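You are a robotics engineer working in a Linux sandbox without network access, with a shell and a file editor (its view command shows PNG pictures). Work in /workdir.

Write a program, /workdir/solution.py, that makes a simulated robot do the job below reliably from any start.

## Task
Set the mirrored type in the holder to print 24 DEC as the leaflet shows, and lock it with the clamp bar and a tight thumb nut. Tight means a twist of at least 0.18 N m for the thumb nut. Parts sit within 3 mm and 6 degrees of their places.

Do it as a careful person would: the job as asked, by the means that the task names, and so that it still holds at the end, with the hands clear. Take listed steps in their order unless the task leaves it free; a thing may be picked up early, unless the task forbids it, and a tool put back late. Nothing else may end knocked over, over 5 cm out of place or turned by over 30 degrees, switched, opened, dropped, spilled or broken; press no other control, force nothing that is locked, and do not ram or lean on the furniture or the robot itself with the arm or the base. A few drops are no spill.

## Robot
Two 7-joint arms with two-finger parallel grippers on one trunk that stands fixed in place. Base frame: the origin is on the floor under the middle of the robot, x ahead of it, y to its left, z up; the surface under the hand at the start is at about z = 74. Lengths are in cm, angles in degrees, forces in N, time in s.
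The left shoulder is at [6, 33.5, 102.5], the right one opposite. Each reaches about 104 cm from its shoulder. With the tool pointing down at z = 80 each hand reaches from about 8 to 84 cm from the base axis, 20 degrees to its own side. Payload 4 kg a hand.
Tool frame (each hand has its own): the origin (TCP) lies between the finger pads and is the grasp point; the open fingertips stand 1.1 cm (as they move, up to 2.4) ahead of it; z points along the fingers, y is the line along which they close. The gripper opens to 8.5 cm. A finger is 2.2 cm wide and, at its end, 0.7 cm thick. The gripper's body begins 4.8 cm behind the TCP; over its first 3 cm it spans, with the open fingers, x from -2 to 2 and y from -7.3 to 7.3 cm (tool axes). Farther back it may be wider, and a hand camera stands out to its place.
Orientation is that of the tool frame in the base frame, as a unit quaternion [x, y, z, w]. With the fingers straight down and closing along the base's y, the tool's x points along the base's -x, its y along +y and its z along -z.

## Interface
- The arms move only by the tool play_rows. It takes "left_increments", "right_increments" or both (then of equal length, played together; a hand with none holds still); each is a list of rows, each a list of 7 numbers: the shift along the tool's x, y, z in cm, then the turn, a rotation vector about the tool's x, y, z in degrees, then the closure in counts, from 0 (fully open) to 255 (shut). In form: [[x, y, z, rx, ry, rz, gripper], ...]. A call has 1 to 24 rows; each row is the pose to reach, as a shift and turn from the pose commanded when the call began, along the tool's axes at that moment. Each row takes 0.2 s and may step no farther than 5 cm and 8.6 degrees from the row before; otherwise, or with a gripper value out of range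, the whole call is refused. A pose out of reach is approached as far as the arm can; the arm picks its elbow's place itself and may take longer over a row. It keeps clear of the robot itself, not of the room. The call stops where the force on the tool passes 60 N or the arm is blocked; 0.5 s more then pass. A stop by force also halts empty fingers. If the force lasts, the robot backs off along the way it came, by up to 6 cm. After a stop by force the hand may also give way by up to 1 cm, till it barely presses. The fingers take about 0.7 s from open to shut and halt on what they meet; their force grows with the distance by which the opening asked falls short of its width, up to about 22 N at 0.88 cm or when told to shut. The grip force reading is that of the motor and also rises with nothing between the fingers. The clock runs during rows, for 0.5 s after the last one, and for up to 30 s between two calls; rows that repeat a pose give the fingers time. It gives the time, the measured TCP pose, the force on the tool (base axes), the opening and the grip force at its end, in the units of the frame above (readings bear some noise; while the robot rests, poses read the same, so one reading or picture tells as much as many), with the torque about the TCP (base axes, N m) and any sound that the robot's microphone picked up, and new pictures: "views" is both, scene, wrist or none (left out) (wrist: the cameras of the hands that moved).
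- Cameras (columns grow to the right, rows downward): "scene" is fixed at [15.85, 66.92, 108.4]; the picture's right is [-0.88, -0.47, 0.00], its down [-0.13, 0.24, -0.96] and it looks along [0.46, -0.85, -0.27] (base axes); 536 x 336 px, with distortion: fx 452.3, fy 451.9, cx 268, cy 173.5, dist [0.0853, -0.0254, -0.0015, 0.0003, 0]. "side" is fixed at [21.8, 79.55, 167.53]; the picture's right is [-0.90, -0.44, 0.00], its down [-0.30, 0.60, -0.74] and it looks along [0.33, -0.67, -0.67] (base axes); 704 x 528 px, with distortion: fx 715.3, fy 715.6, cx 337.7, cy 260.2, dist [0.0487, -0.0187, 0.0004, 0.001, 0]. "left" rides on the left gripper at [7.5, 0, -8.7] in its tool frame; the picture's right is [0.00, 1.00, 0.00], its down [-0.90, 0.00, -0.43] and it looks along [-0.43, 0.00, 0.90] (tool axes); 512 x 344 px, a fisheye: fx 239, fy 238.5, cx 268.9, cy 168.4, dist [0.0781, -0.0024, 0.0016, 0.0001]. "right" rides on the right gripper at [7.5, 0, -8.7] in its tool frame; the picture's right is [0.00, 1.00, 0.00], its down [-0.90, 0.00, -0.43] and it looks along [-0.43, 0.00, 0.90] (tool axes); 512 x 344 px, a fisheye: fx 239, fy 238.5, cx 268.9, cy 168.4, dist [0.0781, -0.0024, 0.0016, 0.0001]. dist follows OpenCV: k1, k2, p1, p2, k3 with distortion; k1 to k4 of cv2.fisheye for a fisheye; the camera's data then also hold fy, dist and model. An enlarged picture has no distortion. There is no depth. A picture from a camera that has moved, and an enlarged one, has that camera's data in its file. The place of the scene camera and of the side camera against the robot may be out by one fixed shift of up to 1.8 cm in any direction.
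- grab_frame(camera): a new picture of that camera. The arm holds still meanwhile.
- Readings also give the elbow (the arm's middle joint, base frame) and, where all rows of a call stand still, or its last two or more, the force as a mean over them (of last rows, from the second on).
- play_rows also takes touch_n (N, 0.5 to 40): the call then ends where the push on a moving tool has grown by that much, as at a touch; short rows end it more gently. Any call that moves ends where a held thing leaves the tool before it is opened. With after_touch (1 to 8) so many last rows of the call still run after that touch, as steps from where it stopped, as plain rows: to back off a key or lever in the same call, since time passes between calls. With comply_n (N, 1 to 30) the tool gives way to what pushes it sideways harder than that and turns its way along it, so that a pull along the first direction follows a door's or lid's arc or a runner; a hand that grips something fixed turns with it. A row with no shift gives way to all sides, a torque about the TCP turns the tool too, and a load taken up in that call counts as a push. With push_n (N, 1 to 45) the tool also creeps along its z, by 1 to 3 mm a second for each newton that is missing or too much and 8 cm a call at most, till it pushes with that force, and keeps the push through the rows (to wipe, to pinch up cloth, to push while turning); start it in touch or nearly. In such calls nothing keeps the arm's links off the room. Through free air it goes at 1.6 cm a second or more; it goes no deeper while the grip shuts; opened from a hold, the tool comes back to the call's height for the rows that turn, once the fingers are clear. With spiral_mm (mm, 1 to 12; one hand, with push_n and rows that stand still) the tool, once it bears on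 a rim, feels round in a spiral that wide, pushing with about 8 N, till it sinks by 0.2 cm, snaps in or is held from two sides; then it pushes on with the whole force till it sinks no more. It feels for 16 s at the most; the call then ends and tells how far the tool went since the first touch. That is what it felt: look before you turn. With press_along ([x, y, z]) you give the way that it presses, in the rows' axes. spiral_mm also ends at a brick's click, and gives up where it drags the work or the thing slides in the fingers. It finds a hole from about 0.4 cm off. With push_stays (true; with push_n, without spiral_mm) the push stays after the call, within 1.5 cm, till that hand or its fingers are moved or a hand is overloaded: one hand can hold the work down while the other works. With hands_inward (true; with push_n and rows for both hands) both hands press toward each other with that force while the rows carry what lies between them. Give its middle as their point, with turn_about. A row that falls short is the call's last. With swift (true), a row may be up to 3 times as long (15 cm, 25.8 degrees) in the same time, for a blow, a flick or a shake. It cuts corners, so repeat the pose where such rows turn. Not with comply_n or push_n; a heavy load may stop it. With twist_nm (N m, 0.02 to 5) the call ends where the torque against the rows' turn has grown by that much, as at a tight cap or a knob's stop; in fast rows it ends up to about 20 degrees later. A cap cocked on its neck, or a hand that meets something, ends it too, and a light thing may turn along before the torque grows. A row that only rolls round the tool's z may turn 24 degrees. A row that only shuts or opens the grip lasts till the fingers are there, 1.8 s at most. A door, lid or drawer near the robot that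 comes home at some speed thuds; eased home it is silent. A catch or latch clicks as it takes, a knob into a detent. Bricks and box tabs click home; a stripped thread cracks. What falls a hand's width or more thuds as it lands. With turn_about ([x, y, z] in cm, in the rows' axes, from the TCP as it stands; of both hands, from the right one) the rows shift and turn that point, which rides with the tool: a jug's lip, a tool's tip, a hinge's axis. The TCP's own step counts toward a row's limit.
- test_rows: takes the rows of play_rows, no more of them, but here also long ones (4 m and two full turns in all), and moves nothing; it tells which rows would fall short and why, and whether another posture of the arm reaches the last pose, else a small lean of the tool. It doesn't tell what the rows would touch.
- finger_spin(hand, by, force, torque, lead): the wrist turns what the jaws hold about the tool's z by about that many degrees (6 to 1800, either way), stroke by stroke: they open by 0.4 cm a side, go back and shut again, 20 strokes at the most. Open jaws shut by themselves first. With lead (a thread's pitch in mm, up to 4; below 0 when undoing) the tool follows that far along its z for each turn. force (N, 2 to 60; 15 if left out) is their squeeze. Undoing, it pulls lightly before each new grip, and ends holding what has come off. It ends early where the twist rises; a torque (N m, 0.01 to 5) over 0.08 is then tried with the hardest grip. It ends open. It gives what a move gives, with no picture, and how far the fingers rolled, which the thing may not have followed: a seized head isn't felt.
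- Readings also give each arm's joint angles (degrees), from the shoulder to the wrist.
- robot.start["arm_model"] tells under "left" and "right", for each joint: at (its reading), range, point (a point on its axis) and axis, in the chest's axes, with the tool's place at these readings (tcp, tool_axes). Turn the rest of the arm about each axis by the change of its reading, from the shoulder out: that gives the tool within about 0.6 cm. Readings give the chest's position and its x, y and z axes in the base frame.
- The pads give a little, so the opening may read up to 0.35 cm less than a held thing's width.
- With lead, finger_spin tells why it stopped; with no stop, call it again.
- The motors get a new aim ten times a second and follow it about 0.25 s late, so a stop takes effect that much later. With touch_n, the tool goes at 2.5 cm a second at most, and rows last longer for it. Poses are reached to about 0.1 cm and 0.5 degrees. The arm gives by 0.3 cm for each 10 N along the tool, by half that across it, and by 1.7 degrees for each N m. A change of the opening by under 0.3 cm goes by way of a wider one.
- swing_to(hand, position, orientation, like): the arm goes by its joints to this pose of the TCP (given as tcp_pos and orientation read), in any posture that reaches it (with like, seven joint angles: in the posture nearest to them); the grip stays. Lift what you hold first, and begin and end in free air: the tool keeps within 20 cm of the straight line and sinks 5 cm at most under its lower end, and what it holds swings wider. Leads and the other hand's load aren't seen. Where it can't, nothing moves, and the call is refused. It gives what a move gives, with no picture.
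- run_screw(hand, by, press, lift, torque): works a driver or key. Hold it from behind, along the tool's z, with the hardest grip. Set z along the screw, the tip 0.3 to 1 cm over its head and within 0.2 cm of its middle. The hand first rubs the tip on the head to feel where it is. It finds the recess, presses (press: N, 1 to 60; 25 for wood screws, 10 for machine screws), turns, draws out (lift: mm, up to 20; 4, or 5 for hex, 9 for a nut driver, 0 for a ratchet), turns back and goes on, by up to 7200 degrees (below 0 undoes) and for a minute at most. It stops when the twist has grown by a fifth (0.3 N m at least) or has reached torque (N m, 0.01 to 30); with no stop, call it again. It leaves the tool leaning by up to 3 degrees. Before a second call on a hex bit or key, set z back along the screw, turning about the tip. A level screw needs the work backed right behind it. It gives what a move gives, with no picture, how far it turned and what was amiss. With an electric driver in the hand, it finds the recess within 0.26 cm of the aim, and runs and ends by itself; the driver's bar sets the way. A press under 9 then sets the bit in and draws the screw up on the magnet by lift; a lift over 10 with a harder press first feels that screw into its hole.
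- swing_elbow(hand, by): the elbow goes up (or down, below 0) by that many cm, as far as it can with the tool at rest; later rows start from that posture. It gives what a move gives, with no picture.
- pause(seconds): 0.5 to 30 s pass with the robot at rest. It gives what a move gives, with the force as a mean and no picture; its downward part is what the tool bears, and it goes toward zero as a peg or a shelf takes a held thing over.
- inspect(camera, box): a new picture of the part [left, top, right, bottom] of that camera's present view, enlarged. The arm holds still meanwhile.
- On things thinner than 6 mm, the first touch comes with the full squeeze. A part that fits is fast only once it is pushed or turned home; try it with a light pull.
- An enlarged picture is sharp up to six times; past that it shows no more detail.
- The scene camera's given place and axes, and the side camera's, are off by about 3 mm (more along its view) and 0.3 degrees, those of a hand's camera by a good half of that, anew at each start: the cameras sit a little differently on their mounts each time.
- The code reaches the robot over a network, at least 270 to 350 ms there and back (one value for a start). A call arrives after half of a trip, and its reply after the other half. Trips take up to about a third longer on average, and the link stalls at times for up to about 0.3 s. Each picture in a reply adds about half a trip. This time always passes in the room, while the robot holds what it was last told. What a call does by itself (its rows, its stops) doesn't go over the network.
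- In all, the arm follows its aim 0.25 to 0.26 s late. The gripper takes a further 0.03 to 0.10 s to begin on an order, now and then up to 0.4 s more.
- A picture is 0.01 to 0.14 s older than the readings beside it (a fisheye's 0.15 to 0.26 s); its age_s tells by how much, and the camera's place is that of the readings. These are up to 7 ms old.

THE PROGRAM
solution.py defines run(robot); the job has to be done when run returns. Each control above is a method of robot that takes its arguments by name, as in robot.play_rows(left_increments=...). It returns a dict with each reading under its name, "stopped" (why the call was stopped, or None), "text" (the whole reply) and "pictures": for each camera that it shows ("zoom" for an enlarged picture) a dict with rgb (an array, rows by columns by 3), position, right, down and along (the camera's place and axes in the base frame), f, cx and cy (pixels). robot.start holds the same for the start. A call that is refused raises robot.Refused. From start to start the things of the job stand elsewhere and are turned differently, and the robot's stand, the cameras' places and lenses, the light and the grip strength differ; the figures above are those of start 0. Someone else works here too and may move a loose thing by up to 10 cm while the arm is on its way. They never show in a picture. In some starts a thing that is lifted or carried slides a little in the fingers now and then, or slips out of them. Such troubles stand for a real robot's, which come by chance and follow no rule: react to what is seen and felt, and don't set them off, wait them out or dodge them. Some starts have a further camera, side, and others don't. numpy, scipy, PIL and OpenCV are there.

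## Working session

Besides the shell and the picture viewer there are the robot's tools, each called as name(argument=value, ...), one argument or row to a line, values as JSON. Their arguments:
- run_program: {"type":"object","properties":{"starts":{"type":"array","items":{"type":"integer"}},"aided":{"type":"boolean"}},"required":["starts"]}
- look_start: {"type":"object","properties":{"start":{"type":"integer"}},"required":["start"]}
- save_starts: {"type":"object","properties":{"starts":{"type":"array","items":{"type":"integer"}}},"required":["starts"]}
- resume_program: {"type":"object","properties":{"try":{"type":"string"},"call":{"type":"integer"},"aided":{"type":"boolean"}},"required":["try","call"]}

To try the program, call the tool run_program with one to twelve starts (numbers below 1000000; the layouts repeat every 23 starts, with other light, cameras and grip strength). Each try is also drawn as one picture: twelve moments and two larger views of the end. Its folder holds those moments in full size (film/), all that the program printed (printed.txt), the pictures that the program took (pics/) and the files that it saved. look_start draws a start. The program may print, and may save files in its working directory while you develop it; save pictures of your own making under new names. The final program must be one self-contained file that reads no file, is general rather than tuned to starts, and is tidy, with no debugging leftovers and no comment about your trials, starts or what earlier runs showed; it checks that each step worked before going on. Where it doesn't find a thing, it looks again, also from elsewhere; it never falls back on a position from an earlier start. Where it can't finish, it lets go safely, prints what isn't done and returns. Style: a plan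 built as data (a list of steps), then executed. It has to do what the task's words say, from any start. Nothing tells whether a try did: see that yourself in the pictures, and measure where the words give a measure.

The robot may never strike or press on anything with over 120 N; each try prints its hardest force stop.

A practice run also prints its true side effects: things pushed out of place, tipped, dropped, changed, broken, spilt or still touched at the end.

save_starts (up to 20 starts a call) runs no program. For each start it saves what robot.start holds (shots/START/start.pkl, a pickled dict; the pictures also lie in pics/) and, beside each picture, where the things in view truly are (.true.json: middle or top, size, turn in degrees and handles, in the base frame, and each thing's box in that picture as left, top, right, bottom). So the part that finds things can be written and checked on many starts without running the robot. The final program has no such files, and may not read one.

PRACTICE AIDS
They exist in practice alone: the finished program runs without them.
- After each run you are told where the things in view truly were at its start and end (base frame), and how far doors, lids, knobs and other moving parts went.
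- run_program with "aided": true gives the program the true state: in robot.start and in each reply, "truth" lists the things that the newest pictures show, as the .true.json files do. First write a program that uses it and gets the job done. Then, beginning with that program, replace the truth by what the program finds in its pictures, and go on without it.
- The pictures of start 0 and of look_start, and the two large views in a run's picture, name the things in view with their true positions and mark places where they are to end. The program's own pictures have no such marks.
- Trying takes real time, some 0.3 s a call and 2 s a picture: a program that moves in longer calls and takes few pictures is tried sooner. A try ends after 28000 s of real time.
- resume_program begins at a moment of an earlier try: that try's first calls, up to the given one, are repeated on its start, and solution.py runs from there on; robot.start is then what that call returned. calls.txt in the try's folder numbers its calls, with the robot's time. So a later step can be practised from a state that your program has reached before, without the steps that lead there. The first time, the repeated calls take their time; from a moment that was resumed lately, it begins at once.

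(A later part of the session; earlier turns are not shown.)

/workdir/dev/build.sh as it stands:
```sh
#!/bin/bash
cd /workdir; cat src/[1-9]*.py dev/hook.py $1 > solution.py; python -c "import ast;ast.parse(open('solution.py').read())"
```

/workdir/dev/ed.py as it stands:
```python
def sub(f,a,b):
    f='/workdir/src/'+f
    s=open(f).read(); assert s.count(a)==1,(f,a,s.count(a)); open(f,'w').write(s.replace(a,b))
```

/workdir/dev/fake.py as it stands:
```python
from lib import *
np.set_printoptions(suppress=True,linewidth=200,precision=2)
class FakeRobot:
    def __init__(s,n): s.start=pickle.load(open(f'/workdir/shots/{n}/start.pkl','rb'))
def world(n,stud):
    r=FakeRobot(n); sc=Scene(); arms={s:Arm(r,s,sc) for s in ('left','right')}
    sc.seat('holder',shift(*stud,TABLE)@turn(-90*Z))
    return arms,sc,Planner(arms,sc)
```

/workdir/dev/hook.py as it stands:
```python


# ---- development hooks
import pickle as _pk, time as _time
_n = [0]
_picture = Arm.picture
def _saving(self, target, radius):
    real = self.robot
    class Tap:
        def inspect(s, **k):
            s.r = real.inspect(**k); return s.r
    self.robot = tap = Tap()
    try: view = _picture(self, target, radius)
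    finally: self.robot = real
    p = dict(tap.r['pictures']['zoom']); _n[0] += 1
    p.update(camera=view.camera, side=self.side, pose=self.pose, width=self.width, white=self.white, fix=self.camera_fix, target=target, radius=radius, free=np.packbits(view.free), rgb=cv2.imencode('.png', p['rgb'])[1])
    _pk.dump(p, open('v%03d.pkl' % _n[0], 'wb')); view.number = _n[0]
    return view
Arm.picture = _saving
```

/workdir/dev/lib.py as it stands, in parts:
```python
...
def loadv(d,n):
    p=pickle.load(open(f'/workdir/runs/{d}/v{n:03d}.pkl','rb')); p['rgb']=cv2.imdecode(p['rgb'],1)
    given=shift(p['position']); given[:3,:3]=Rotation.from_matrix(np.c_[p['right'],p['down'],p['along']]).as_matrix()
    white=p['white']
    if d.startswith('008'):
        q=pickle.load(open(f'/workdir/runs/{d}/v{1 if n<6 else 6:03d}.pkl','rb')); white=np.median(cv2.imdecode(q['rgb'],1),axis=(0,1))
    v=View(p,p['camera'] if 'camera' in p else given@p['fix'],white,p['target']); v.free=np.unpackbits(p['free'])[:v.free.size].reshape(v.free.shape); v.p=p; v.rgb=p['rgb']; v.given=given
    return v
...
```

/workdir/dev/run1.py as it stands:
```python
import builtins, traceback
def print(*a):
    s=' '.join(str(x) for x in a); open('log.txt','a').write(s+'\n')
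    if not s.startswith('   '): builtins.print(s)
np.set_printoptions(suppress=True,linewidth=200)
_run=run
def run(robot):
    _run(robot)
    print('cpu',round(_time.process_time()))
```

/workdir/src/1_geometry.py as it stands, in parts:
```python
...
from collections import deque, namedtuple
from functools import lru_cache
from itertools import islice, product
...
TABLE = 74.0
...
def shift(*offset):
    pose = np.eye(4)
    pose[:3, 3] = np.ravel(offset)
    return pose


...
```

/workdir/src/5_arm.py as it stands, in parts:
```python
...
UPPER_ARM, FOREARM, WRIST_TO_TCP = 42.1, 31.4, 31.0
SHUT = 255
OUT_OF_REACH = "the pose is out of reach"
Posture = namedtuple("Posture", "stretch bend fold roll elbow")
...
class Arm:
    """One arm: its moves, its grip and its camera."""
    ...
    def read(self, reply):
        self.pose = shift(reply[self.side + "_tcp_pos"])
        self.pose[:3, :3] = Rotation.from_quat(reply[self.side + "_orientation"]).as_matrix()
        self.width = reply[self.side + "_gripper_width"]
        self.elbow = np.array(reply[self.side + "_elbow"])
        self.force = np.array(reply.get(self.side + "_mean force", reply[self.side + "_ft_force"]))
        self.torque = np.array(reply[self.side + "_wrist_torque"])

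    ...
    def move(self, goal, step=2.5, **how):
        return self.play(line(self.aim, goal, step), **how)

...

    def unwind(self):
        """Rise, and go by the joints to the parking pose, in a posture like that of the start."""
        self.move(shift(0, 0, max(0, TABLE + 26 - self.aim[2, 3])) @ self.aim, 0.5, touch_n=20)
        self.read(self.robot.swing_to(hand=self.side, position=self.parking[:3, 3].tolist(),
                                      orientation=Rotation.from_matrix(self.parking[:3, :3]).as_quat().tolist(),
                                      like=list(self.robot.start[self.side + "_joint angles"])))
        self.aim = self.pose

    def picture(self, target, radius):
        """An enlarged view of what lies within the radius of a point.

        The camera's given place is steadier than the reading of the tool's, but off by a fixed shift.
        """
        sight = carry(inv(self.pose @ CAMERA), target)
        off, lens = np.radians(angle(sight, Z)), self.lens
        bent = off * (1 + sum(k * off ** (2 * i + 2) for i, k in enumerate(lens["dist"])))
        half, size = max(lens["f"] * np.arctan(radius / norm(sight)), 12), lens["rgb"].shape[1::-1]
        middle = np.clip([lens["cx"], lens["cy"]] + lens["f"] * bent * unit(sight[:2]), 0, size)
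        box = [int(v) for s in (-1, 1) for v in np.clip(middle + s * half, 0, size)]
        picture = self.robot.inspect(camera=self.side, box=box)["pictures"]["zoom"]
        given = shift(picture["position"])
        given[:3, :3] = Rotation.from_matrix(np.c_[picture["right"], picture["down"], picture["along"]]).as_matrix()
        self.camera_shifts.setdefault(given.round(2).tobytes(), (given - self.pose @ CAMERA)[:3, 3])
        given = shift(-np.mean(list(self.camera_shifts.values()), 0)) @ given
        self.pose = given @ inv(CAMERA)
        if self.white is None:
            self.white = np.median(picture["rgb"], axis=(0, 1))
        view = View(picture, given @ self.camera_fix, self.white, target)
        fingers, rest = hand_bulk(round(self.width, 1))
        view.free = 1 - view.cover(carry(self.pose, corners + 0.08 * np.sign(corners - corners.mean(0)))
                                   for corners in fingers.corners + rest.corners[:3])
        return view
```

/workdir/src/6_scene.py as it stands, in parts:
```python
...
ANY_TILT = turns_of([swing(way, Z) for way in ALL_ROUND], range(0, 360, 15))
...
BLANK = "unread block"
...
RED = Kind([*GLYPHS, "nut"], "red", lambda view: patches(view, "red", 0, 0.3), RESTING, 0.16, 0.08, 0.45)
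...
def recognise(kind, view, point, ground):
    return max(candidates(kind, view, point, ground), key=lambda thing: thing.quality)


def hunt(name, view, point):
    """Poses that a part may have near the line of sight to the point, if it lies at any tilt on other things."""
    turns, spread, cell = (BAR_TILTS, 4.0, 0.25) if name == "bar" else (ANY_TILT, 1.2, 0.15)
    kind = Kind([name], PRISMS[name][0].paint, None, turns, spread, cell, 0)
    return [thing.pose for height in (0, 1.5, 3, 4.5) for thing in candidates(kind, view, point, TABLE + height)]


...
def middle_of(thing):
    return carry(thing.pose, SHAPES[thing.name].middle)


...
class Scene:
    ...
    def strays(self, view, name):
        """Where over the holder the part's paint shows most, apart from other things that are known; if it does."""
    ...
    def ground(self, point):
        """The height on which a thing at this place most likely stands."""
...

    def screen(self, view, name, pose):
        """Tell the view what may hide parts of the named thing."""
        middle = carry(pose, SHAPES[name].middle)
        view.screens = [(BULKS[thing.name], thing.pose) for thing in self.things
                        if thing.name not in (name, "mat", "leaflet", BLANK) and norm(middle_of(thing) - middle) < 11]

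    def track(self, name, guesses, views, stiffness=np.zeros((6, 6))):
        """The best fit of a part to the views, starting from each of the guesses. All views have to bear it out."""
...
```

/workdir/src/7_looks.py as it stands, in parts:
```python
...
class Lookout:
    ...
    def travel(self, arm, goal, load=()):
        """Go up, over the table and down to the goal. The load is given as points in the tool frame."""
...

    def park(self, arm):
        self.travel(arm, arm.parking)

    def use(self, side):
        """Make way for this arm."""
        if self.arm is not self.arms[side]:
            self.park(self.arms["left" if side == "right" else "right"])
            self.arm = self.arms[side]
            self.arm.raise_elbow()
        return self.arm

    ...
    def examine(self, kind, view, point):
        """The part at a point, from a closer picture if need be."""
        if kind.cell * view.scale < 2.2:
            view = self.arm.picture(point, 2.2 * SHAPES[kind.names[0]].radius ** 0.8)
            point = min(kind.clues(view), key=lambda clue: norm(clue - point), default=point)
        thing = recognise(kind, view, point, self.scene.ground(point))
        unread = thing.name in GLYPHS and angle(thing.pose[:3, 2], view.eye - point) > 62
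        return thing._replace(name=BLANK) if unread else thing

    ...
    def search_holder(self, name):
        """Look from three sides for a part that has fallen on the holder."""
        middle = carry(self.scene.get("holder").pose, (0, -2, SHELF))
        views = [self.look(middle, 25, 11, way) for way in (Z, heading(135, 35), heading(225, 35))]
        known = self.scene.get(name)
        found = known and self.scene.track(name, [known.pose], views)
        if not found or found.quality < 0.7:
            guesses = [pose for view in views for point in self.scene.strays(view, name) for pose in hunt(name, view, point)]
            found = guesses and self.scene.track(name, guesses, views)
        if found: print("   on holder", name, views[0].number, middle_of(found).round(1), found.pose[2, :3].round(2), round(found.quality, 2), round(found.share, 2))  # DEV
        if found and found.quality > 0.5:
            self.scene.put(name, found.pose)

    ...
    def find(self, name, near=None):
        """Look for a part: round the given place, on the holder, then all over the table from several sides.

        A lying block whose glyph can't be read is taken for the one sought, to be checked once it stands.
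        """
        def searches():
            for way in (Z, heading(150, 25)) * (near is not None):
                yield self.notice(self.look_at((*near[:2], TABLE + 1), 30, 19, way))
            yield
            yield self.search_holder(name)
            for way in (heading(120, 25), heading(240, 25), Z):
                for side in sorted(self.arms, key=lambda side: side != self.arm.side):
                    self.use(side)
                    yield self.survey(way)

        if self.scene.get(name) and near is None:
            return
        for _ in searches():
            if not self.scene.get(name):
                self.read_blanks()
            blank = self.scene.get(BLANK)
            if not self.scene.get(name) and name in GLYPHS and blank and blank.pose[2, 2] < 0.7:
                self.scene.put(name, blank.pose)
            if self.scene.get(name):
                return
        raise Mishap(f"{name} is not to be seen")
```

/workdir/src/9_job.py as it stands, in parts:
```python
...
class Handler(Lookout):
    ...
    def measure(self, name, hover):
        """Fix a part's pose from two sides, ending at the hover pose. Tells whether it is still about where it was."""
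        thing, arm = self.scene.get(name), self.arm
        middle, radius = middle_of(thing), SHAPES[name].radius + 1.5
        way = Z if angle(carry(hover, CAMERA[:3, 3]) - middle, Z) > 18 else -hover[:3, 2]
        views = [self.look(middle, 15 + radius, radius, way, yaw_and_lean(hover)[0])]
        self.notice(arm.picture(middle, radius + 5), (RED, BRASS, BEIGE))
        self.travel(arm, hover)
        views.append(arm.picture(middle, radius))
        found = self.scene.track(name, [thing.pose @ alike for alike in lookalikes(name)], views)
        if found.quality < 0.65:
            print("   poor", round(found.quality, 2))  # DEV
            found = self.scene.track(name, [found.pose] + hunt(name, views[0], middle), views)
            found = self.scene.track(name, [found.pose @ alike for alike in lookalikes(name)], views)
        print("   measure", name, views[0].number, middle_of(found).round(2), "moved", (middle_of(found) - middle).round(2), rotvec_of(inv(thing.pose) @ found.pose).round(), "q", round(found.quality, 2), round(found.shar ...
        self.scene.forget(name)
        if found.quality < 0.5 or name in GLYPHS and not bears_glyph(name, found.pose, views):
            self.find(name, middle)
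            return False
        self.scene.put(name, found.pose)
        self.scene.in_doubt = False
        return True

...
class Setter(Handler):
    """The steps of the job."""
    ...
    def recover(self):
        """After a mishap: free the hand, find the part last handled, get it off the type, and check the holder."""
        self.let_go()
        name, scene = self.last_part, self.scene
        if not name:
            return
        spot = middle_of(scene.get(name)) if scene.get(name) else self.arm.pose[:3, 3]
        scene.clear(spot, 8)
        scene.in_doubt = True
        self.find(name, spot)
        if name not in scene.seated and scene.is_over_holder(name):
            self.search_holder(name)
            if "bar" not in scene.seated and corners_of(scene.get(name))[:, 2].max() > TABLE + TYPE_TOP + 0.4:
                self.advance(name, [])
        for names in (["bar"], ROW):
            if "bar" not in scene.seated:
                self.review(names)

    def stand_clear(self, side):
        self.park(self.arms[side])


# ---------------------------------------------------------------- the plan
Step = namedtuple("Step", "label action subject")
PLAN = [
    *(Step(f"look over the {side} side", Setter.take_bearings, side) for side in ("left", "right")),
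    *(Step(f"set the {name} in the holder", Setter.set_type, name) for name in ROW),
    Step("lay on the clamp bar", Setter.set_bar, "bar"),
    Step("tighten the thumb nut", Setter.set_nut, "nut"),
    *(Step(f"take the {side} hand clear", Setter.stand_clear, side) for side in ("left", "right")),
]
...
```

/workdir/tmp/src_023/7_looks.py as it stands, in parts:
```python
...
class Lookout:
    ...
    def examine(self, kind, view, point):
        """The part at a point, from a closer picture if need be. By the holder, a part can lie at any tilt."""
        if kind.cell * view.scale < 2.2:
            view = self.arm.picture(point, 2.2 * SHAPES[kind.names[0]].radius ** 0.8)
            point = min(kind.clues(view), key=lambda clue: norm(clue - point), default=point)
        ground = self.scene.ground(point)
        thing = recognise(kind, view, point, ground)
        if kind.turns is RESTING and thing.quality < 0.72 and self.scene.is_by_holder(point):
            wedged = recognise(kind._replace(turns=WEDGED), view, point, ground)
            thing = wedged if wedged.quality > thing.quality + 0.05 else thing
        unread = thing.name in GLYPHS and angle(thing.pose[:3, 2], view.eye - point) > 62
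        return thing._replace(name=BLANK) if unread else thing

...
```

save_starts(
  starts=[138,139,140,141,142,143,144,145,146,147,148,149,161,162,163,164,165,166,167,168],
)

```text
shots/138: start.pkl, pics/000_scene.true.json, pics/000_right.true.json, pics/000_left.true.json, pics/000_side.true.json
shots/139: start.pkl, pics/000_scene.true.json, pics/000_right.true.json, pics/000_left.true.json, pics/000_side.true.json
shots/140: start.pkl, pics/000_scene.true.json, pics/000_right.true.json, pics/000_left.true.json, pics/000_side.true.json
shots/141: start.pkl, pics/000_scene.true.json, pics/000_right.true.json, pics/000_left.true.json, pics/000_side.true.json
shots/142: start.pkl, pics/000_scene.true.json, pics/000_right.true.json, pics/000_left.true.json, pics/000_side.true.json
shots/143: start.pkl, pics/000_scene.true.json, pics/000_right.true.json, pics/000_left.true.json, pics/000_side.true.json
shots/144: start.pkl, pics/000_scene.true.json, pics/000_right.true.json, pics/000_left.true.json, pics/000_side.true.json
shots/145: start.pkl, pics/000_scene.true.json, pics/000_right.true.json, pics/000_left.true.json, pics/000_side.true.json
shots/146: start.pkl, pics/000_scene.true.json, pics/000_right.true.json, pics/000_left.true.json, pics/000_side.true.json
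shots/147: start.pkl, pics/000_scene.true.json, pics/000_right.true.json, pics/000_left.true.json, pics/000_side.true.json
shots/148: start.pkl, pics/000_scene.true.json, pics/000_right.true.json, pics/000_left.true.json, pics/000_side.true.json
shots/149: start.pkl, pics/000_scene.true.json, pics/000_right.true.json, pics/000_left.true.json, pics/000_side.true.json
shots/161: start.pkl, pics/000_scene.true.json, pics/000_right.true.json, pics/000_left.true.json, pics/000_side.true.json
shots/162: start.pkl, pics/000_scene.true.json, pics/000_right.true.json, pics/000_left.true.json, pics/000_side.true.json
shots/163: start.pkl, pics/000_scene.true.json, pics/000_right.true.json, pics/000_left.true.json, pics/000_side.true.json
shots/164: start.pkl, pics/000_scene.true.json, pics/000_right.true.json, pics/000_left.true.json, pics/000_side.true.json
shots/165: start.pkl, pics/000_scene.true.json, pics/000_right.true.json, pics/000_left.true.json, pics/000_side.true.json
shots/166: start.pkl, pics/000_scene.true.json, pics/000_right.true.json, pics/000_left.true.json, pics/000_side.true.json
shots/167: start.pkl, pics/000_scene.true.json, pics/000_right.true.json, pics/000_left.true.json, pics/000_side.true.json
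shots/168: start.pkl, pics/000_scene.true.json, pics/000_right.true.json, pics/000_left.true.json, pics/000_side.true.json
```

```bash
cd /workdir/dev; python -c "
from fake import *
import os
for n in sorted(map(int,os.listdir('../shots'))):
    r=FakeRobot(n).start
    print(n,*[np.round(r[s+'_joint angles']).astype(int) for s in ('left','right')],*[np.round(r[s+'_tcp_pos']).astype(int) for s in ('left','right')],np.round(r['chest position'],1))
" | tr -s ' '; grep -h "joint angles" ../runs/*/printed.txt | head -3
```

```text
0 [ -2 33 -42 73 21 82 142] [-29 29 -64 82 26 85 145] [ 52 15 103] [ 48 -25 106] [ 0. 0. 102.5]
1 [ 10 12 27 88 -6 81 -162] [ 37 17 -8 86 2 77 135] [ 45 41 108] [ 37 -4 105] [ 0. -0. 102.5]
2 [-11 25 -38 82 15 79 152] [ -5 18 -42 84 12 82 143] [ 50 22 104] [ 43 -16 108] [ 0. 0. 102.5]
3 [-38 29 -69 91 27 79 146] [ -3 21 -42 85 14 79 140] [ 46 28 103] [ 44 -14 105] [ 0. 0. 102.5]
4 [-32 26 -60 89 23 78 150] [-32 21 -73 86 20 88 139] [ 47 27 103] [ 41 -20 110] [ 0. 0. 102.5]
5 [-20 25 -45 91 18 71 152] [ -3 18 -40 80 12 85 143] [ 48 25 100] [ 43 -15 109] [ 0. -0. 102.5]
6 [ -4 18 -39 83 11 83 144] [-28 31 -68 80 29 88 142] [ 43 16 108] [ 49 -24 107] [ -0. 0. 102.5]
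7 [-46 39 -92 88 39 93 135] [ 0 32 -35 78 18 75 144] [ 45 30 107] [ 52 -15 100] [ 0. 0. 102.5]
8 [ -7 25 -34 82 14 77 153] [-28 31 -68 80 28 88 142] [ 50 21 103] [ 49 -24 107] [ 0. 0. 102.5]
9 [ 27 22 52 85 -17 81 -155] [ 46 19 1 74 0 87 135] [ 49 39 105] [ 38 -1 110] [ 0. -0. 102.5]
10 [ -43 36 -102 90 35 97 123] [ -8 31 -45 78 21 80 144] [ 39 24 110] [ 51 -18 103] [ -0. 0. 102.5]
11 [-47 40 -94 87 40 95 135] [ 2 32 -35 76 18 77 143] [ 45 30 108] [ 52 -14 100] [ 0. -0. 102.5]
57 [122 -41 75 93 40 97 135] [ 4 19 -33 80 10 85 144] [ 43 33 108] [ 44 -14 109] [ 0. -0. 102.5]
92 [ -9 12 -37 86 7 84 152] [-38 31 -76 82 30 90 144] [ 42 20 110] [ 47 -28 108] [ 0. 0. 102.5]
93 [ 33 28 64 94 -26 75 -145] [ 16 22 -24 73 9 87 141] [ 48 40 100] [ 45 -9 109] [ -0. -0. 102.5]
94 [ -7 19 -26 82 8 81 162] [ 12 24 -30 81 12 78 138] [ 48 25 107] [ 45 -9 104] [ -0. 0. 102.5]
95 [ -7 17 -22 81 6 83 165] [ 14 20 -24 74 8 87 143] [ 48 26 108] [ 45 -11 110] [ 0. -0. 102.5]
96 [-11 18 -28 81 8 84 163] [-10 29 -46 77 21 83 145] [ 48 26 108] [ 51 -19 105] [ -0. 0. 102.5]
97 [ -8 27 -38 80 16 79 150] [-12 18 -49 86 14 82 143] [ 51 20 103] [ 43 -17 107] [ 0. 0. 102.5]
98 [ 9 19 -26 81 8 82 145] [-21 34 -59 86 29 77 139] [ 44 13 107] [ 50 -22 100] [ 0. 0. 102.5]
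99 [ 2 13 -26 85 6 84 152] [ -1 32 -40 74 20 81 142] [ 42 18 109] [ 52 -15 103] [ -0. 0. 102.5]
100 [ -5 28 -35 83 16 74 149] [-41 38 -84 90 38 86 136] [ 51 19 100] [ 46 -28 103] [ -0. 0. 102.5]
101 [ 32 24 63 90 -21 79 -146] [ 50 22 4 70 -2 88 133] [ 47 41 104] [ 38 2 110] [ 0. 0. 102.5]
102 [-25 21 -48 83 15 84 157] [ 18 21 -19 80 7 80 143] [ 47 27 108] [ 45 -10 105] [ 0. 0. 102.5]
103 [119 -41 76 96 39 94 136] [ 5 19 -32 77 10 87 144] [ 42 34 107] [ 44 -13 110] [ 0. 0. 102.5]
115 [-16 23 -42 82 15 81 154] [-12 30 -47 82 22 77 144] [ 49 24 106] [ 51 -20 101] [ 0. 0. 102.5]
116 [-39 25 -55 93 21 73 160] [ 12 20 -25 79 8 83 143] [ 47 34 101] [ 45 -11 107] [ 0. -0. 102.5]
117 [-28 31 -68 80 29 87 142] [-12 32 -50 82 25 77 141] [ 49 24 107] [ 51 -18 101] [ 0. -0. 102.5]
118 [-28 34 -51 81 27 77 156] [ 17 22 -21 79 8 81 142] [ 54 32 100] [ 45 -9 106] [ -0. -0. 102.5]
119 [ -8 20 -25 89 8 73 162] [ -9 17 -45 83 12 85 144] [ 48 25 102] [ 43 -17 109] [ -0. 0. 102.5]
120 [-11 30 -44 85 22 74 144] [ 12 20 -25 77 8 85 144] [ 51 20 100] [ 44 -12 109] [ -0. -0. 102.5]
121 [ -2 21 -23 80 8 81 159] [-32 21 -73 87 20 87 139] [ 50 22 106] [ 41 -20 109] [ -0. -0. 102.5]
138 [ -2 19 -41 81 13 84 142] [-14 30 -50 81 23 80 144] [ 44 14 108] [ 50 -20 103] [ 0. 0. 102.5]
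139 [-20 13 -32 84 7 84 169] [ 8 23 -32 83 12 78 139] [ 45 30 110] [ 45 -10 104] [ -0. 0. 102.5]
140 [-29 32 -70 81 30 87 141] [-10 32 -47 81 24 77 142] [ 49 24 106] [ 51 -18 101] [ 0. 0. 102.5]
141 [-37 28 -68 90 26 80 147] [ 0 18 -36 79 10 86 144] [ 46 28 104] [ 44 -15 110] [ 0. 0. 102.5]
142 [ 3 14 -26 88 6 79 151] [ -3 19 -40 88 12 78 142] [ 43 17 107] [ 43 -15 105] [ 0. 0. 102.5]
143 [-15 33 -55 82 28 79 139] [-16 15 -48 87 11 83 147] [ 51 19 101] [ 42 -19 108] [ -0. 0. 102.5]
144 [ -3 32 -41 74 20 81 143] [-10 30 -46 78 21 81 145] [ 52 15 103] [ 51 -19 104] [ -0. 0. 102.5]
145 [133 -49 80 97 48 93 125] [ 5 18 -32 77 9 88 144] [ 46 29 102] [ 44 -14 110] [ -0. -0. 102.5]
146 [ -4 28 -35 80 16 76 148] [-18 32 -56 83 26 79 141] [ 51 18 102] [ 50 -21 102] [ 0. 0. 102.5]
147 [ 5 16 37 86 -10 81 -148] [ 40 19 -6 86 2 75 134] [ 45 49 107] [ 38 -2 103] [ -0. 0. 102.5]
148 [126 -42 94 95 42 84 143] [ 7 20 -31 78 10 84 142] [ 48 35 100] [ 44 -12 108] [ -0. 0. 102.5]
149 [ -8 17 -24 83 7 81 164] [ 22 23 -17 75 6 83 142] [ 48 26 107] [ 45 -8 106] [ -0. -0. 102.5]
161 [ -5 21 -26 85 9 76 159] [-11 17 -46 84 12 84 145] [ 49 23 104] [ 43 -17 109] [ -0. -0. 102.5]
162 [ 27 26 52 84 -21 79 -154] [ 33 16 -11 90 3 75 136] [ 51 38 103] [ 37 -5 104] [ -0. -0. 102.5]
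163 [-39 36 -72 86 34 82 147] [ -5 31 -42 77 21 79 143] [ 50 31 102] [ 52 -17 102] [ -0. -0. 102.5]
164 [ 37 32 67 87 -29 81 -148] [ 13 20 -24 75 8 87 144] [ 51 36 102] [ 45 -11 110] [ -0. 0. 102.5]
165 [-14 31 -48 84 23 75 144] [-21 30 -58 80 26 83 143] [ 50 20 100] [ 50 -22 105] [ 0. 0. 102.5]
166 [-22 23 -47 86 17 78 154] [ -8 19 -45 87 13 80 142] [ 48 26 104] [ 43 -16 106] [ 0. -0. 102.5]
167 [-33 27 -82 87 27 89 132] [-16 31 -53 82 25 79 142] [ 41 20 109] [ 51 -20 102] [ 0. 0. 102.5]
168 [-35 24 -65 81 22 88 152] [-18 30 -56 79 25 84 143] [ 47 28 110] [ 50 -21 105] [ 0. -0. 102.5]
left_joint angles: [23.0, 43.1, -32.9, 60.7, 38.6, 70.1, 124.3]
right_joint angles: [-29.0, 28.7, -64.2, 82.4, 25.8, 84.7, 145.3]
left_joint angles: [48.0, 32.5, -1.1, 97.6, 81.8, 39.0, 67.7]
```

```bash
cd /workdir/dev && python - <<'E'
from ed import sub
s=open('/workdir/src/5_arm.py').read()
a=s.index('    def unwind(self):'); b=s.index('    def picture(')
s=s[:a]+'''    def is_wound(self):
        """Whether the parked arm's joints are far from those with which it reaches all over its side."""
        return abs(self.joints - PARKED_JOINTS).max() > 60

    def unwind(self):
        """Rise, and go by the joints to the parking pose."""
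        for height in (26, 32, 38):
            self.move(shift(0, 0, max(0, TABLE + height - self.aim[2, 3])) @ self.aim, 0.5, touch_n=20)
            with suppress(self.robot.Refused):
                self.read(self.robot.swing_to(hand=self.side, position=self.parking[:3, 3].tolist(), like=PARKED_JOINTS,
                                              orientation=Rotation.from_matrix(self.parking[:3, :3]).as_quat().tolist()))
                self.aim = self.pose
                return

'''+s[b:]
open('/workdir/src/5_arm.py','w').write(s)
sub('5_arm.py','''SHUT = 255
''','''PARKED_JOINTS = [-8, 10, 0, 104, 0, 66, 98]
SHUT = 255
''')
sub('5_arm.py','''        self.elbow = np.array(reply[self.side + "_elbow"])
''','''        self.joints = np.array(reply[self.side + "_joint angles"])
        self.elbow = np.array(reply[self.side + "_elbow"])
''')
sub('1_geometry.py','''from functools''','''from contextlib import suppress
from functools''')
sub('7_looks.py','''    def park(self, arm):
        self.travel(arm, arm.parking)
''','''    def park(self, side):
        arm = self.arms[side]
        self.travel(arm, arm.parking)
        if arm.is_wound():
            arm.unwind()
''')
sub('7_looks.py','''            self.park(self.arms["left" if side == "right" else "right"])
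''','''            self.park("left" if side == "right" else "right")
''')
sub('9_job.py','''
    def stand_clear(self, side):
        self.park(self.arms[side])
''','')
sub('9_job.py','''PLAN = [
''','''PLAN = [
    *(Step(f"bring the {side} arm into posture", Setter.park, side) for side in ("left", "right")),
''')
sub('9_job.py','Setter.stand_clear','Setter.park')
sub('7_looks.py','''        thing = recognise(kind, view, point, self.scene.ground(point))
''','''        ground = self.scene.ground(point)
        thing = recognise(kind, view, point, ground)
        if self.scene.in_doubt and thing.name in ("nut", BLANK) and 0.25 < thing.quality < 0.6:
            tilted = recognise(kind._replace(names=[thing.name], turns=ANY_TILT), view, point, ground)
            thing = max(thing, tilted, key=lambda thing: thing.quality)
''')
sub('7_looks.py','''            return
        for _ in searches():''','''            return
        self.scene.in_doubt = True
        for _ in searches():''')
sub('9_job.py','''        scene.in_doubt = True
''','')
sub('7_looks.py','''            guesses = [pose for view in views for point in self.scene.strays(view, name) for pose in hunt(name, view, point)]
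''','''            guesses = [thing.pose for view in views for point in self.scene.strays(view, name)
                       for thing in hunt(name, view, point) if not self.scene.is_sunk(thing)]
''')
sub('7_looks.py','''        if found and found.quality > 0.5:''','''        if found and found.quality > 0.5 and not self.scene.is_sunk(found):''')
sub('6_scene.py','''    """Poses that a part may have near the line of sight to the point, if it lies at any tilt on other things."""''','''    """Ways in which a part may lie near the line of sight to the point, at any tilt and on top of other things."""''')
sub('6_scene.py','''    return [thing.pose for height in''','''    return [thing for height in''')
sub('6_scene.py','''    def screen(self, view, name, pose):''','''    def is_sunk(self, thing):
        """Whether the thing would have to be inside what it stands on."""
        return middle_of(thing)[2] < self.ground(middle_of(thing))

    def screen(self, view, name, pose):''')
sub('9_job.py','''            found = self.scene.track(name, [found.pose] + hunt(name, views[0], middle), views)
''','''            found = self.scene.track(name, [guess.pose for guess in [found, *hunt(name, views[0], middle)]], views)
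''')
E
cat > t29.py <<'E'
from fake import *
for n in (224,242,247,262,280,328):
    v=loadv('027_start70',n); p=min(RED.clues(v),key=lambda c:norm(c-v.target))
    t0=time.time(); t=recognise(RED._replace(names=['nut'],turns=ANY_TILT),v,p,TABLE); print(n,middle_of(t),t.pose[:3,2],t.quality,t.share,time.time()-t0)
E
python t29.py; grep -n "examine\|def notice" ../src/*.py
```

```text
224 [76.89  5.28 75.89] [ 0.61 -0.05 -0.79] 0.6897890427862021 1.0 1.6144850254058838
242 [76.79  5.25 75.89] [ 0.62 -0.02 -0.78] 0.70481036131761 1.0 0.6304612159729004
247 [76.88  5.23 75.9 ] [ 0.6  -0.06 -0.8 ] 0.7227103500281629 0.8414634146341463 0.45796942710876465
262 [76.9   5.29 75.9 ] [ 0.6  -0.04 -0.8 ] 0.687895818969907 1.0 0.46344423294067383
280 [76.84  5.28 75.85] [ 0.61  0.02 -0.8 ] 0.688759726228213 1.0 0.48566699028015137
328 [76.85  5.25 75.9 ] [ 0.6  -0.06 -0.8 ] 0.7304143253411925 0.8414634146341463 0.4375176429748535
../src/7_looks.py:69:    def notice(self, view, kinds=(NAVY, RED, BRASS, BEIGE, GREY)):
../src/7_looks.py:78:                    thing = self.examine(kind, view, point) if kind.cell < 0.2 else recognise(kind, view, point, TABLE)
../src/7_looks.py:83:    def examine(self, kind, view, point):
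```

```bash
cd /workdir; cat > dev/run8.py <<'E'
_unwind=Arm.unwind
def _u(self):
    a=self.joints; _unwind(self); print('unwind',self.side,a,self.joints)
Arm.unwind=_u
E
dev/build.sh "dev/run1.py dev/run8.py"
```

```text
(no output)
```

run_program(
  starts=[57,103,145,148,93,100,147,164],
)

```text
start 57: the program ran to its end; ended at 820 s after 350 calls; force stops 0; side effects: none; picture: runs/031_start57/film.png
truly, at the start (base frame, cm): letter c block middle [51.8, 3.8, 75.5], turned 93.0 degrees; letter d block middle [60.2, 29.5, 76.1], turned 141.0 degrees; letter e block middle [51.3, 23.4, 75.5], turned 83.0 degrees; figure two block middle [49.6, -11.6, 75.9], turned -61.0 degrees; blank spacer middle [71.3, -0.9, 75.2], turned -41.0 degrees; figure four block middle [49.5, -19.2, 75.9], turned 86.0 degrees; clamp bar middle [70.5, 19.9, 74.5], turned -86.0 degrees; thumb nut middle [46.9, 9.1, 75.3], turned 34.0 degrees; letter a block middle [55.3, 31.5, 76.1], turned -88.0 degrees; figure five block middle [55.3, -6.5, 76.1], turned -87.0 degrees; letter n block middle [55.3, 43.5, 76.1], turned -87.0 degrees; figure six block middle [61.9, -15.5, 76.1], turned -85.0 degrees
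truly, at the end (base frame, cm): letter c block middle [58.8, 17.9, 77.1], turned -90.0 degrees; letter d block middle [58.8, 13.5, 77.1], turned -90.0 degrees; letter e block middle [58.8, 15.7, 77.1], turned -90.0 degrees; figure two block middle [58.8, 6.9, 77.1], turned -90.0 degrees; blank spacer middle [58.8, 11.3, 76.8], turned -90.0 degrees; figure four block middle [58.8, 9.1, 77.1], turned -90.0 degrees; clamp bar middle [61.7, 12.5, 77.1], turned 90.0 degrees; thumb nut middle [61.7, 12.5, 79.0], turned 57.0 degrees; letter n block middle [55.3, 43.5, 76.1], turned -87.0 degrees; letter a block middle [55.3, 31.5, 76.1], turned -88.0 degrees; figure six block middle [61.9, -15.5, 76.1], turned -85.0 degrees; figure five block middle [55.3, -6.5, 76.1], turned -87.0 degrees
unwind left [121.7 -16.5 120.4 105.   15.3  67.3  83.6] [ -8.2  10.4   0.  103.9   0.   65.6  98.2]
Done: the type is set and locked.
cpu 55

start 103: the program ran to its end; ended at 915 s after 394 calls; force stops 0; side effects: none; picture: runs/031_start103/film.png
truly, at the start (base frame, cm): letter c block middle [51.8, 3.8, 75.5], turned 93.0 degrees; letter d block middle [60.2, 29.5, 76.1], turned 141.0 degrees; letter e block middle [51.3, 23.4, 75.5], turned 83.0 degrees; figure two block middle [49.6, -11.6, 75.9], turned -61.0 degrees; blank spacer middle [71.3, -0.9, 75.2], turned -41.0 degrees; figure four block middle [49.5, -19.2, 75.9], turned 86.0 degrees; clamp bar middle [70.5, 19.9, 74.5], turned -86.0 degrees; thumb nut middle [46.9, 9.1, 75.3], turned 34.0 degrees; letter a block middle [55.3, 31.5, 76.1], turned -88.0 degrees; letter n block middle [55.3, 43.5, 76.1], turned -87.0 degrees; figure five block middle [55.3, -6.5, 76.1], turned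 -87.0 degrees; figure six block middle [61.9, -15.5, 76.1], turned -85.0 degrees
truly, at the end (base frame, cm): letter c block middle [58.8, 17.9, 77.1], turned -90.0 degrees; letter d block middle [58.8, 13.5, 77.1], turned -90.0 degrees; letter e block middle [58.8, 15.7, 77.1], turned -90.0 degrees; figure two block middle [58.8, 6.9, 77.1], turned -90.0 degrees; blank spacer middle [58.8, 11.3, 76.8], turned -90.0 degrees; figure four block middle [58.8, 9.1, 77.1], turned -90.0 degrees; clamp bar middle [61.7, 12.5, 77.1], turned 90.0 degrees; thumb nut middle [61.7, 12.5, 79.0], turned 62.0 degrees; letter n block middle [55.3, 43.5, 76.1], turned -87.0 degrees; letter a block middle [55.3, 31.7, 76.1], turned -90.0 degrees; figure six block middle [61.9, -15.5, 76.1], turned -85.0 degrees; figure five block middle [55.3, -6.5, 76.1], turned -87.0 degrees
unwind left [136.  -12.  141.  104.9   8.   66.   92.1] [ -7.4  10.5   0.7 103.8   0.   65.7  98.2]
Could not set the D in the holder: the left arm stopped on its way: stopped in row 15 (left hand): the held thing left the tool; the commanded pose is now the measured one.
Done: the type is set and locked.
cpu 55

start 145: the program ran to its end; ended at 1106 s after 463 calls; force stops 0; side effects: none; picture: runs/031_start145/film.png
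truly, at the start (base frame, cm): letter c block middle [47.1, 15.9, 75.5], turned 77.0 degrees; letter d block middle [74.6, 12.2, 75.5], turned 29.0 degrees; letter e block middle [65.5, 9.3, 75.5], turned -14.0 degrees; figure two block middle [74.8, -7.1, 75.5], turned 86.0 degrees; blank spacer middle [64.8, -16.6, 75.8], turned 99.0 degrees; figure four block middle [48.1, -2.0, 75.5], turned 149.0 degrees; clamp bar middle [61.7, 15.3, 74.5], turned 5.0 degrees; thumb nut middle [61.6, -33.0, 75.3], turned 12.0 degrees; letter n block middle [55.3, 33.5, 76.1], turned -87.0 degrees; letter a block middle [55.3, 21.5, 76.1], turned -88.0 degrees; figure five block middle [55.3, -16.5, 76.1], turned -87.0 degrees; figure six block middle [61.9, -25.5, 76.1], turned -85.0 degrees
truly, at the end (base frame, cm): letter c block middle [58.8, 7.9, 77.1], turned -90.0 degrees; letter d block middle [58.8, 3.5, 77.1], turned -90.0 degrees; letter e block middle [58.8, 5.7, 77.1], turned -90.0 degrees; figure two block middle [58.8, -3.1, 77.1], turned -90.0 degrees; blank spacer middle [58.8, 1.3, 76.8], turned -90.0 degrees; figure four block middle [58.8, -0.9, 77.1], turned -90.0 degrees; clamp bar middle [61.7, 2.5, 77.1], turned -90.0 degrees; thumb nut middle [61.7, 2.5, 79.0], turned -149.0 degrees; letter n block middle [55.3, 33.5, 76.1], turned -87.0 degrees; letter a block middle [55.3, 21.5, 76.1], turned -88.0 degrees; figure six block middle [61.9, -25.5, 76.1], turned -85.0 degrees; figure five block middle [55.3, -16.5, 76.1], turned -87.0 degrees
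unwind left [127.6 -14.  129.4 105.   11.9  66.5  87.9] [ -7.2  10.4   0.7 103.9   0.2  65.5  98. ]
Could not lay on the clamp bar: bar slipped out of the fingers.
Could not lay on the clamp bar: bar is not in its place.
Done: the type is set and locked.
cpu 100

start 148: the program ran to its end; ended at 895 s after 381 calls; force stops 0; side effects: none; picture: runs/031_start148/film.png
truly, at the start (base frame, cm): letter c block middle [69.7, 29.1, 75.5], turned -83.0 degrees; letter d block middle [73.4, 15.9, 75.5], turned 122.0 degrees; letter e block middle [77.8, 36.8, 75.5], turned -71.0 degrees; figure two block middle [67.8, -28.6, 75.5], turned 168.0 degrees; blank spacer middle [50.5, -18.4, 75.8], turned -8.0 degrees; figure four block middle [45.2, -1.4, 75.5], turned -36.0 degrees; clamp bar middle [70.9, 3.7, 74.5], turned -35.0 degrees; thumb nut middle [67.1, -14.5, 75.3], turned 134.0 degrees; letter n block middle [55.3, 33.5, 76.1], turned -87.0 degrees; letter a block middle [55.3, 21.5, 76.1], turned -88.0 degrees; figure five block middle [55.3, -16.5, 76.1], turned -87.0 degrees; figure six block middle [61.9, -25.5, 76.1], turned -85.0 degrees
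truly, at the end (base frame, cm): letter c block middle [58.8, 7.9, 77.1], turned -90.0 degrees; letter d block middle [58.8, 3.5, 77.1], turned -90.0 degrees; letter e block middle [58.8, 5.7, 77.1], turned -90.0 degrees; figure two block middle [58.8, -3.1, 77.1], turned -90.0 degrees; blank spacer middle [58.8, 1.3, 76.8], turned -90.0 degrees; figure four block middle [58.8, -0.9, 77.1], turned -90.0 degrees; clamp bar middle [61.7, 2.5, 77.1], turned 90.0 degrees; thumb nut middle [61.7, 2.5, 79.0], turned 29.0 degrees; letter n block middle [55.3, 33.5, 76.1], turned -87.0 degrees; letter a block middle [55.3, 21.5, 76.1], turned -88.0 degrees; figure six block middle [61.9, -25.5, 76.1], turned -85.0 degrees; figure five block middle [55.3, -16.5, 76.1], turned -87.0 degrees
unwind left [116.  -19.9 110.4 105.4  19.9  68.4  78. ] [ -6.3  10.5   1.9 103.7  -0.1  65.9  98.1]
Could not set the E in the holder: E slipped out of the fingers.
Done: the type is set and locked.
cpu 74

start 93: the program ran to its end; ended at 757 s after 313 calls; force stops 0; side effects: none; picture: runs/031_start93/film.png
truly, at the start (base frame, cm): letter c block middle [67.0, 43.4, 75.5], turned 176.0 degrees; letter d block middle [40.8, 29.3, 75.5], turned 154.0 degrees; letter e block middle [73.6, 30.4, 75.5], turned 23.0 degrees; figure two block middle [49.4, 5.7, 75.5], turned 62.0 degrees; blank spacer middle [63.4, -22.8, 75.6], turned 129.0 degrees; figure four block middle [53.6, -21.9, 76.1], turned -127.0 degrees; clamp bar middle [69.5, 17.0, 74.5], turned 134.0 degrees; thumb nut middle [72.8, 5.7, 75.3], turned 4.0 degrees; letter n block middle [55.3, 43.5, 76.1], turned -87.0 degrees; letter a block middle [55.3, 31.5, 76.1], turned -88.0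 degrees; figure five block middle [55.3, -6.5, 76.1], turned -87.0 degrees; figure six block middle [61.9, -15.5, 76.1], turned -85.0 degrees
truly, at the end (base frame, cm): letter c block middle [58.8, 17.9, 77.1], turned -90.0 degrees; letter d block middle [58.8, 13.5, 77.1], turned -90.0 degrees; letter e block middle [58.8, 15.7, 77.1], turned -90.0 degrees; figure two block middle [58.8, 6.9, 77.1], turned -90.0 degrees; blank spacer middle [58.8, 11.3, 76.8], turned -90.0 degrees; figure four block middle [58.8, 9.1, 77.1], turned -90.0 degrees; clamp bar middle [61.7, 12.5, 77.1], turned -90.0 degrees; thumb nut middle [61.7, 12.5, 79.0], turned -33.0 degrees; letter n block middle [55.3, 43.5, 76.1], turned -87.0 degrees; letter a block middle [55.3, 31.5, 76.1], turned -88.0 degrees; figure six block middle [61.9, -15.5, 76.1], turned -85.0 degrees; figure five block middle [55.3, -6.5, 76.1], turned -87.0 degrees
Done: the type is set and locked.
cpu 40

start 100: the program ran to its end; ended at 848 s after 346 calls; force stops 0; side effects: none; picture: runs/031_start100/film.png
truly, at the start (base frame, cm): letter c block middle [59.1, -13.5, 75.5], turned 34.0 degrees; letter d block middle [45.1, 21.7, 75.5], turned 75.0 degrees; letter e block middle [66.2, 17.6, 76.1], turned -151.0 degrees; figure two block middle [60.4, -30.3, 76.1], turned 37.0 degrees; blank spacer middle [79.9, -20.8, 75.2], turned -11.0 degrees; figure four block middle [62.7, -35.7, 76.1], turned -92.0 degrees; clamp bar middle [49.8, 4.2, 74.5], turned 142.0 degrees; thumb nut middle [73.8, -13.7, 75.3], turned -152.0 degrees; letter a block middle [60.3, 16.5, 76.1], turned -88.0 degrees; letter n block middle [60.3, 28.5, 76.1], turned -87.0 degrees;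 figure five block middle [60.3, -21.5, 76.1], turned -87.0 degrees; figure six block middle [66.9, -30.5, 76.1], turned -85.0 degrees
truly, at the end (base frame, cm): letter c block middle [63.8, 2.9, 77.1], turned -90.0 degrees; letter d block middle [63.8, -1.5, 77.1], turned -90.0 degrees; letter e block middle [63.8, 0.7, 77.1], turned -90.0 degrees; figure two block middle [63.8, -8.1, 77.1], turned -90.0 degrees; blank spacer middle [63.8, -3.7, 76.8], turned -90.0 degrees; figure four block middle [63.8, -5.9, 77.1], turned -90.0 degrees; clamp bar middle [66.7, -2.5, 77.1], turned 90.0 degrees; thumb nut middle [66.7, -2.5, 79.0], turned -90.0 degrees; letter n block middle [60.3, 28.5, 76.1], turned -87.0 degrees; figure five block middle [60.3, -21.5, 76.1], turned -87.0 degrees; figure six block middle [66.9, -30.5, 76.1], turned -85.0 degrees; letter a block middle [60.3, 16.5, 76.1], turned -88.0 degrees
unwind right [-56.   21.6 -64.2 102.2  20.6  69.4  76. ] [ -9.1  10.6  -1.1 103.6   0.   65.8  98.1]
Done: the type is set and locked.
cpu 60

start 147: the program ran to its end; ended at 808 s after 323 calls; force stops 0; side effects: none; picture: runs/031_start147/film.png
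truly, at the start (base frame, cm): letter c block middle [70.1, 30.5, 75.5], turned -128.0 degrees; letter d block middle [43.4, 16.6, 75.5], turned -97.0 degrees; letter e block middle [53.9, 51.4, 75.5], turned 46.0 degrees; figure two block middle [40.1, -24.7, 75.5], turned 129.0 degrees; blank spacer middle [52.9, 1.7, 75.2], turned 170.0 degrees; figure four block middle [72.9, 3.2, 75.5], turned -161.0 degrees; clamp bar middle [51.6, 12.1, 74.5], turned -66.0 degrees; thumb nut middle [64.4, -1.2, 75.3], turned -72.0 degrees; figure five block middle [55.3, -6.5, 76.1], turned -87.0 degrees; letter n block middle [55.3, 43.5, 76.1], turned -87.0 degrees; letter a block middle [55.3, 31.5, 76.1], turned -88.0 degrees; figure six block middle [61.9, -15.5, 76.1], turned -85.0 degrees
truly, at the end (base frame, cm): letter c block middle [58.8, 18.0, 77.1], turned -90.0 degrees; letter d block middle [58.8, 13.5, 77.1], turned -90.0 degrees; letter e block middle [58.8, 15.7, 77.1], turned -90.0 degrees; figure two block middle [58.8, 6.9, 77.1], turned -90.0 degrees; blank spacer middle [58.8, 11.3, 76.8], turned -90.0 degrees; figure four block middle [58.8, 9.1, 77.1], turned -90.0 degrees; clamp bar middle [61.7, 12.5, 77.1], turned 89.0 degrees; thumb nut middle [61.7, 12.5, 79.0], turned 118.0 degrees; letter n block middle [55.3, 43.5, 76.1], turned -87.0 degrees; letter a block middle [55.3, 31.5, 76.1], turned -88.0 degrees; figure six block middle [61.9, -15.5, 76.1], turned -85.0 degrees; figure five block middle [55.3, -6.5, 76.1], turned -87.0 degrees
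Done: the type is set and locked.
cpu 50

start 164: the program ran to its end; ended at 785 s after 329 calls; force stops 0; side effects: none; picture: runs/031_start164/film.png
truly, at the start (base frame, cm): letter c block middle [78.0, 20.7, 75.5], turned 145.0 degrees; letter d block middle [71.4, 31.5, 75.9], turned -95.0 degrees; letter e block middle [43.1, 9.7, 75.5], turned 77.0 degrees; figure two block middle [54.3, -3.7, 75.5], turned -124.0 degrees; blank spacer middle [53.3, 2.5, 75.2], turned -165.0 degrees; figure four block middle [53.4, 11.4, 75.5], turned -103.0 degrees; clamp bar middle [76.4, 9.6, 74.5], turned -60.0 degrees; thumb nut middle [61.5, -7.4, 75.3], turned 168.0 degrees; letter n block middle [60.3, 33.5, 76.1], turned -87.0 degrees; letter a block middle [60.3, 21.5, 76.1], turned -88.0 degrees; figure five block middle [60.3, -16.5, 76.1], turned -87.0 degrees; figure six block middle [66.9, -25.5, 76.1], turned -85.0 degrees
truly, at the end (base frame, cm): letter c block middle [63.8, 7.9, 77.1], turned -90.0 degrees; letter d block middle [63.8, 3.5, 77.1], turned -90.0 degrees; letter e block middle [63.8, 5.7, 77.1], turned -90.0 degrees; figure two block middle [63.8, -3.1, 77.1], turned -90.0 degrees; blank spacer middle [63.8, 1.3, 76.8], turned -90.0 degrees; figure four block middle [63.8, -0.9, 77.1], turned -90.0 degrees; clamp bar middle [66.7, 2.5, 77.1], turned 90.0 degrees; thumb nut middle [66.7, 2.5, 79.0], turned -124.0 degrees; letter n block middle [60.3, 33.5, 76.1], turned -87.0 degrees; letter a block middle [60.3, 21.5, 76.1], turned -88.0 degrees; figure six block middle [66.9, -25.5, 76.1], turned -85.0 degrees; figure five block middle [60.3, -16.5, 76.1], turned -87.0 degrees
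Done: the type is set and locked.
cpu 45
```

```bash
cd /workdir && ls && wc -l src/*.py && cat dev/build.sh && ls runs | tail -20
```

```text
dev
mont.py
pics
runs
shots
solution.py
src
start0
tmp
   81 src/1_geometry.py
  131 src/2_shapes.py
   75 src/3_parts.py
  268 src/4_vision.py
  187 src/5_arm.py
  223 src/6_scene.py
  188 src/7_looks.py
  183 src/8_grips.py
  420 src/9_job.py
 1756 total
#!/bin/bash
cd /workdir; cat src/[1-9]*.py dev/hook.py $1 > solution.py; python -c "import ast;ast.parse(open('solution.py').read())"
025_start49
025_start51
025_start56
026_start47
026_start48
026_start52
026_start53
027_start50
027_start54
027_start57
027_start70
028_start57
031_start100
031_start103
031_start145
031_start147
031_start148
031_start164
031_start57
031_start93
```

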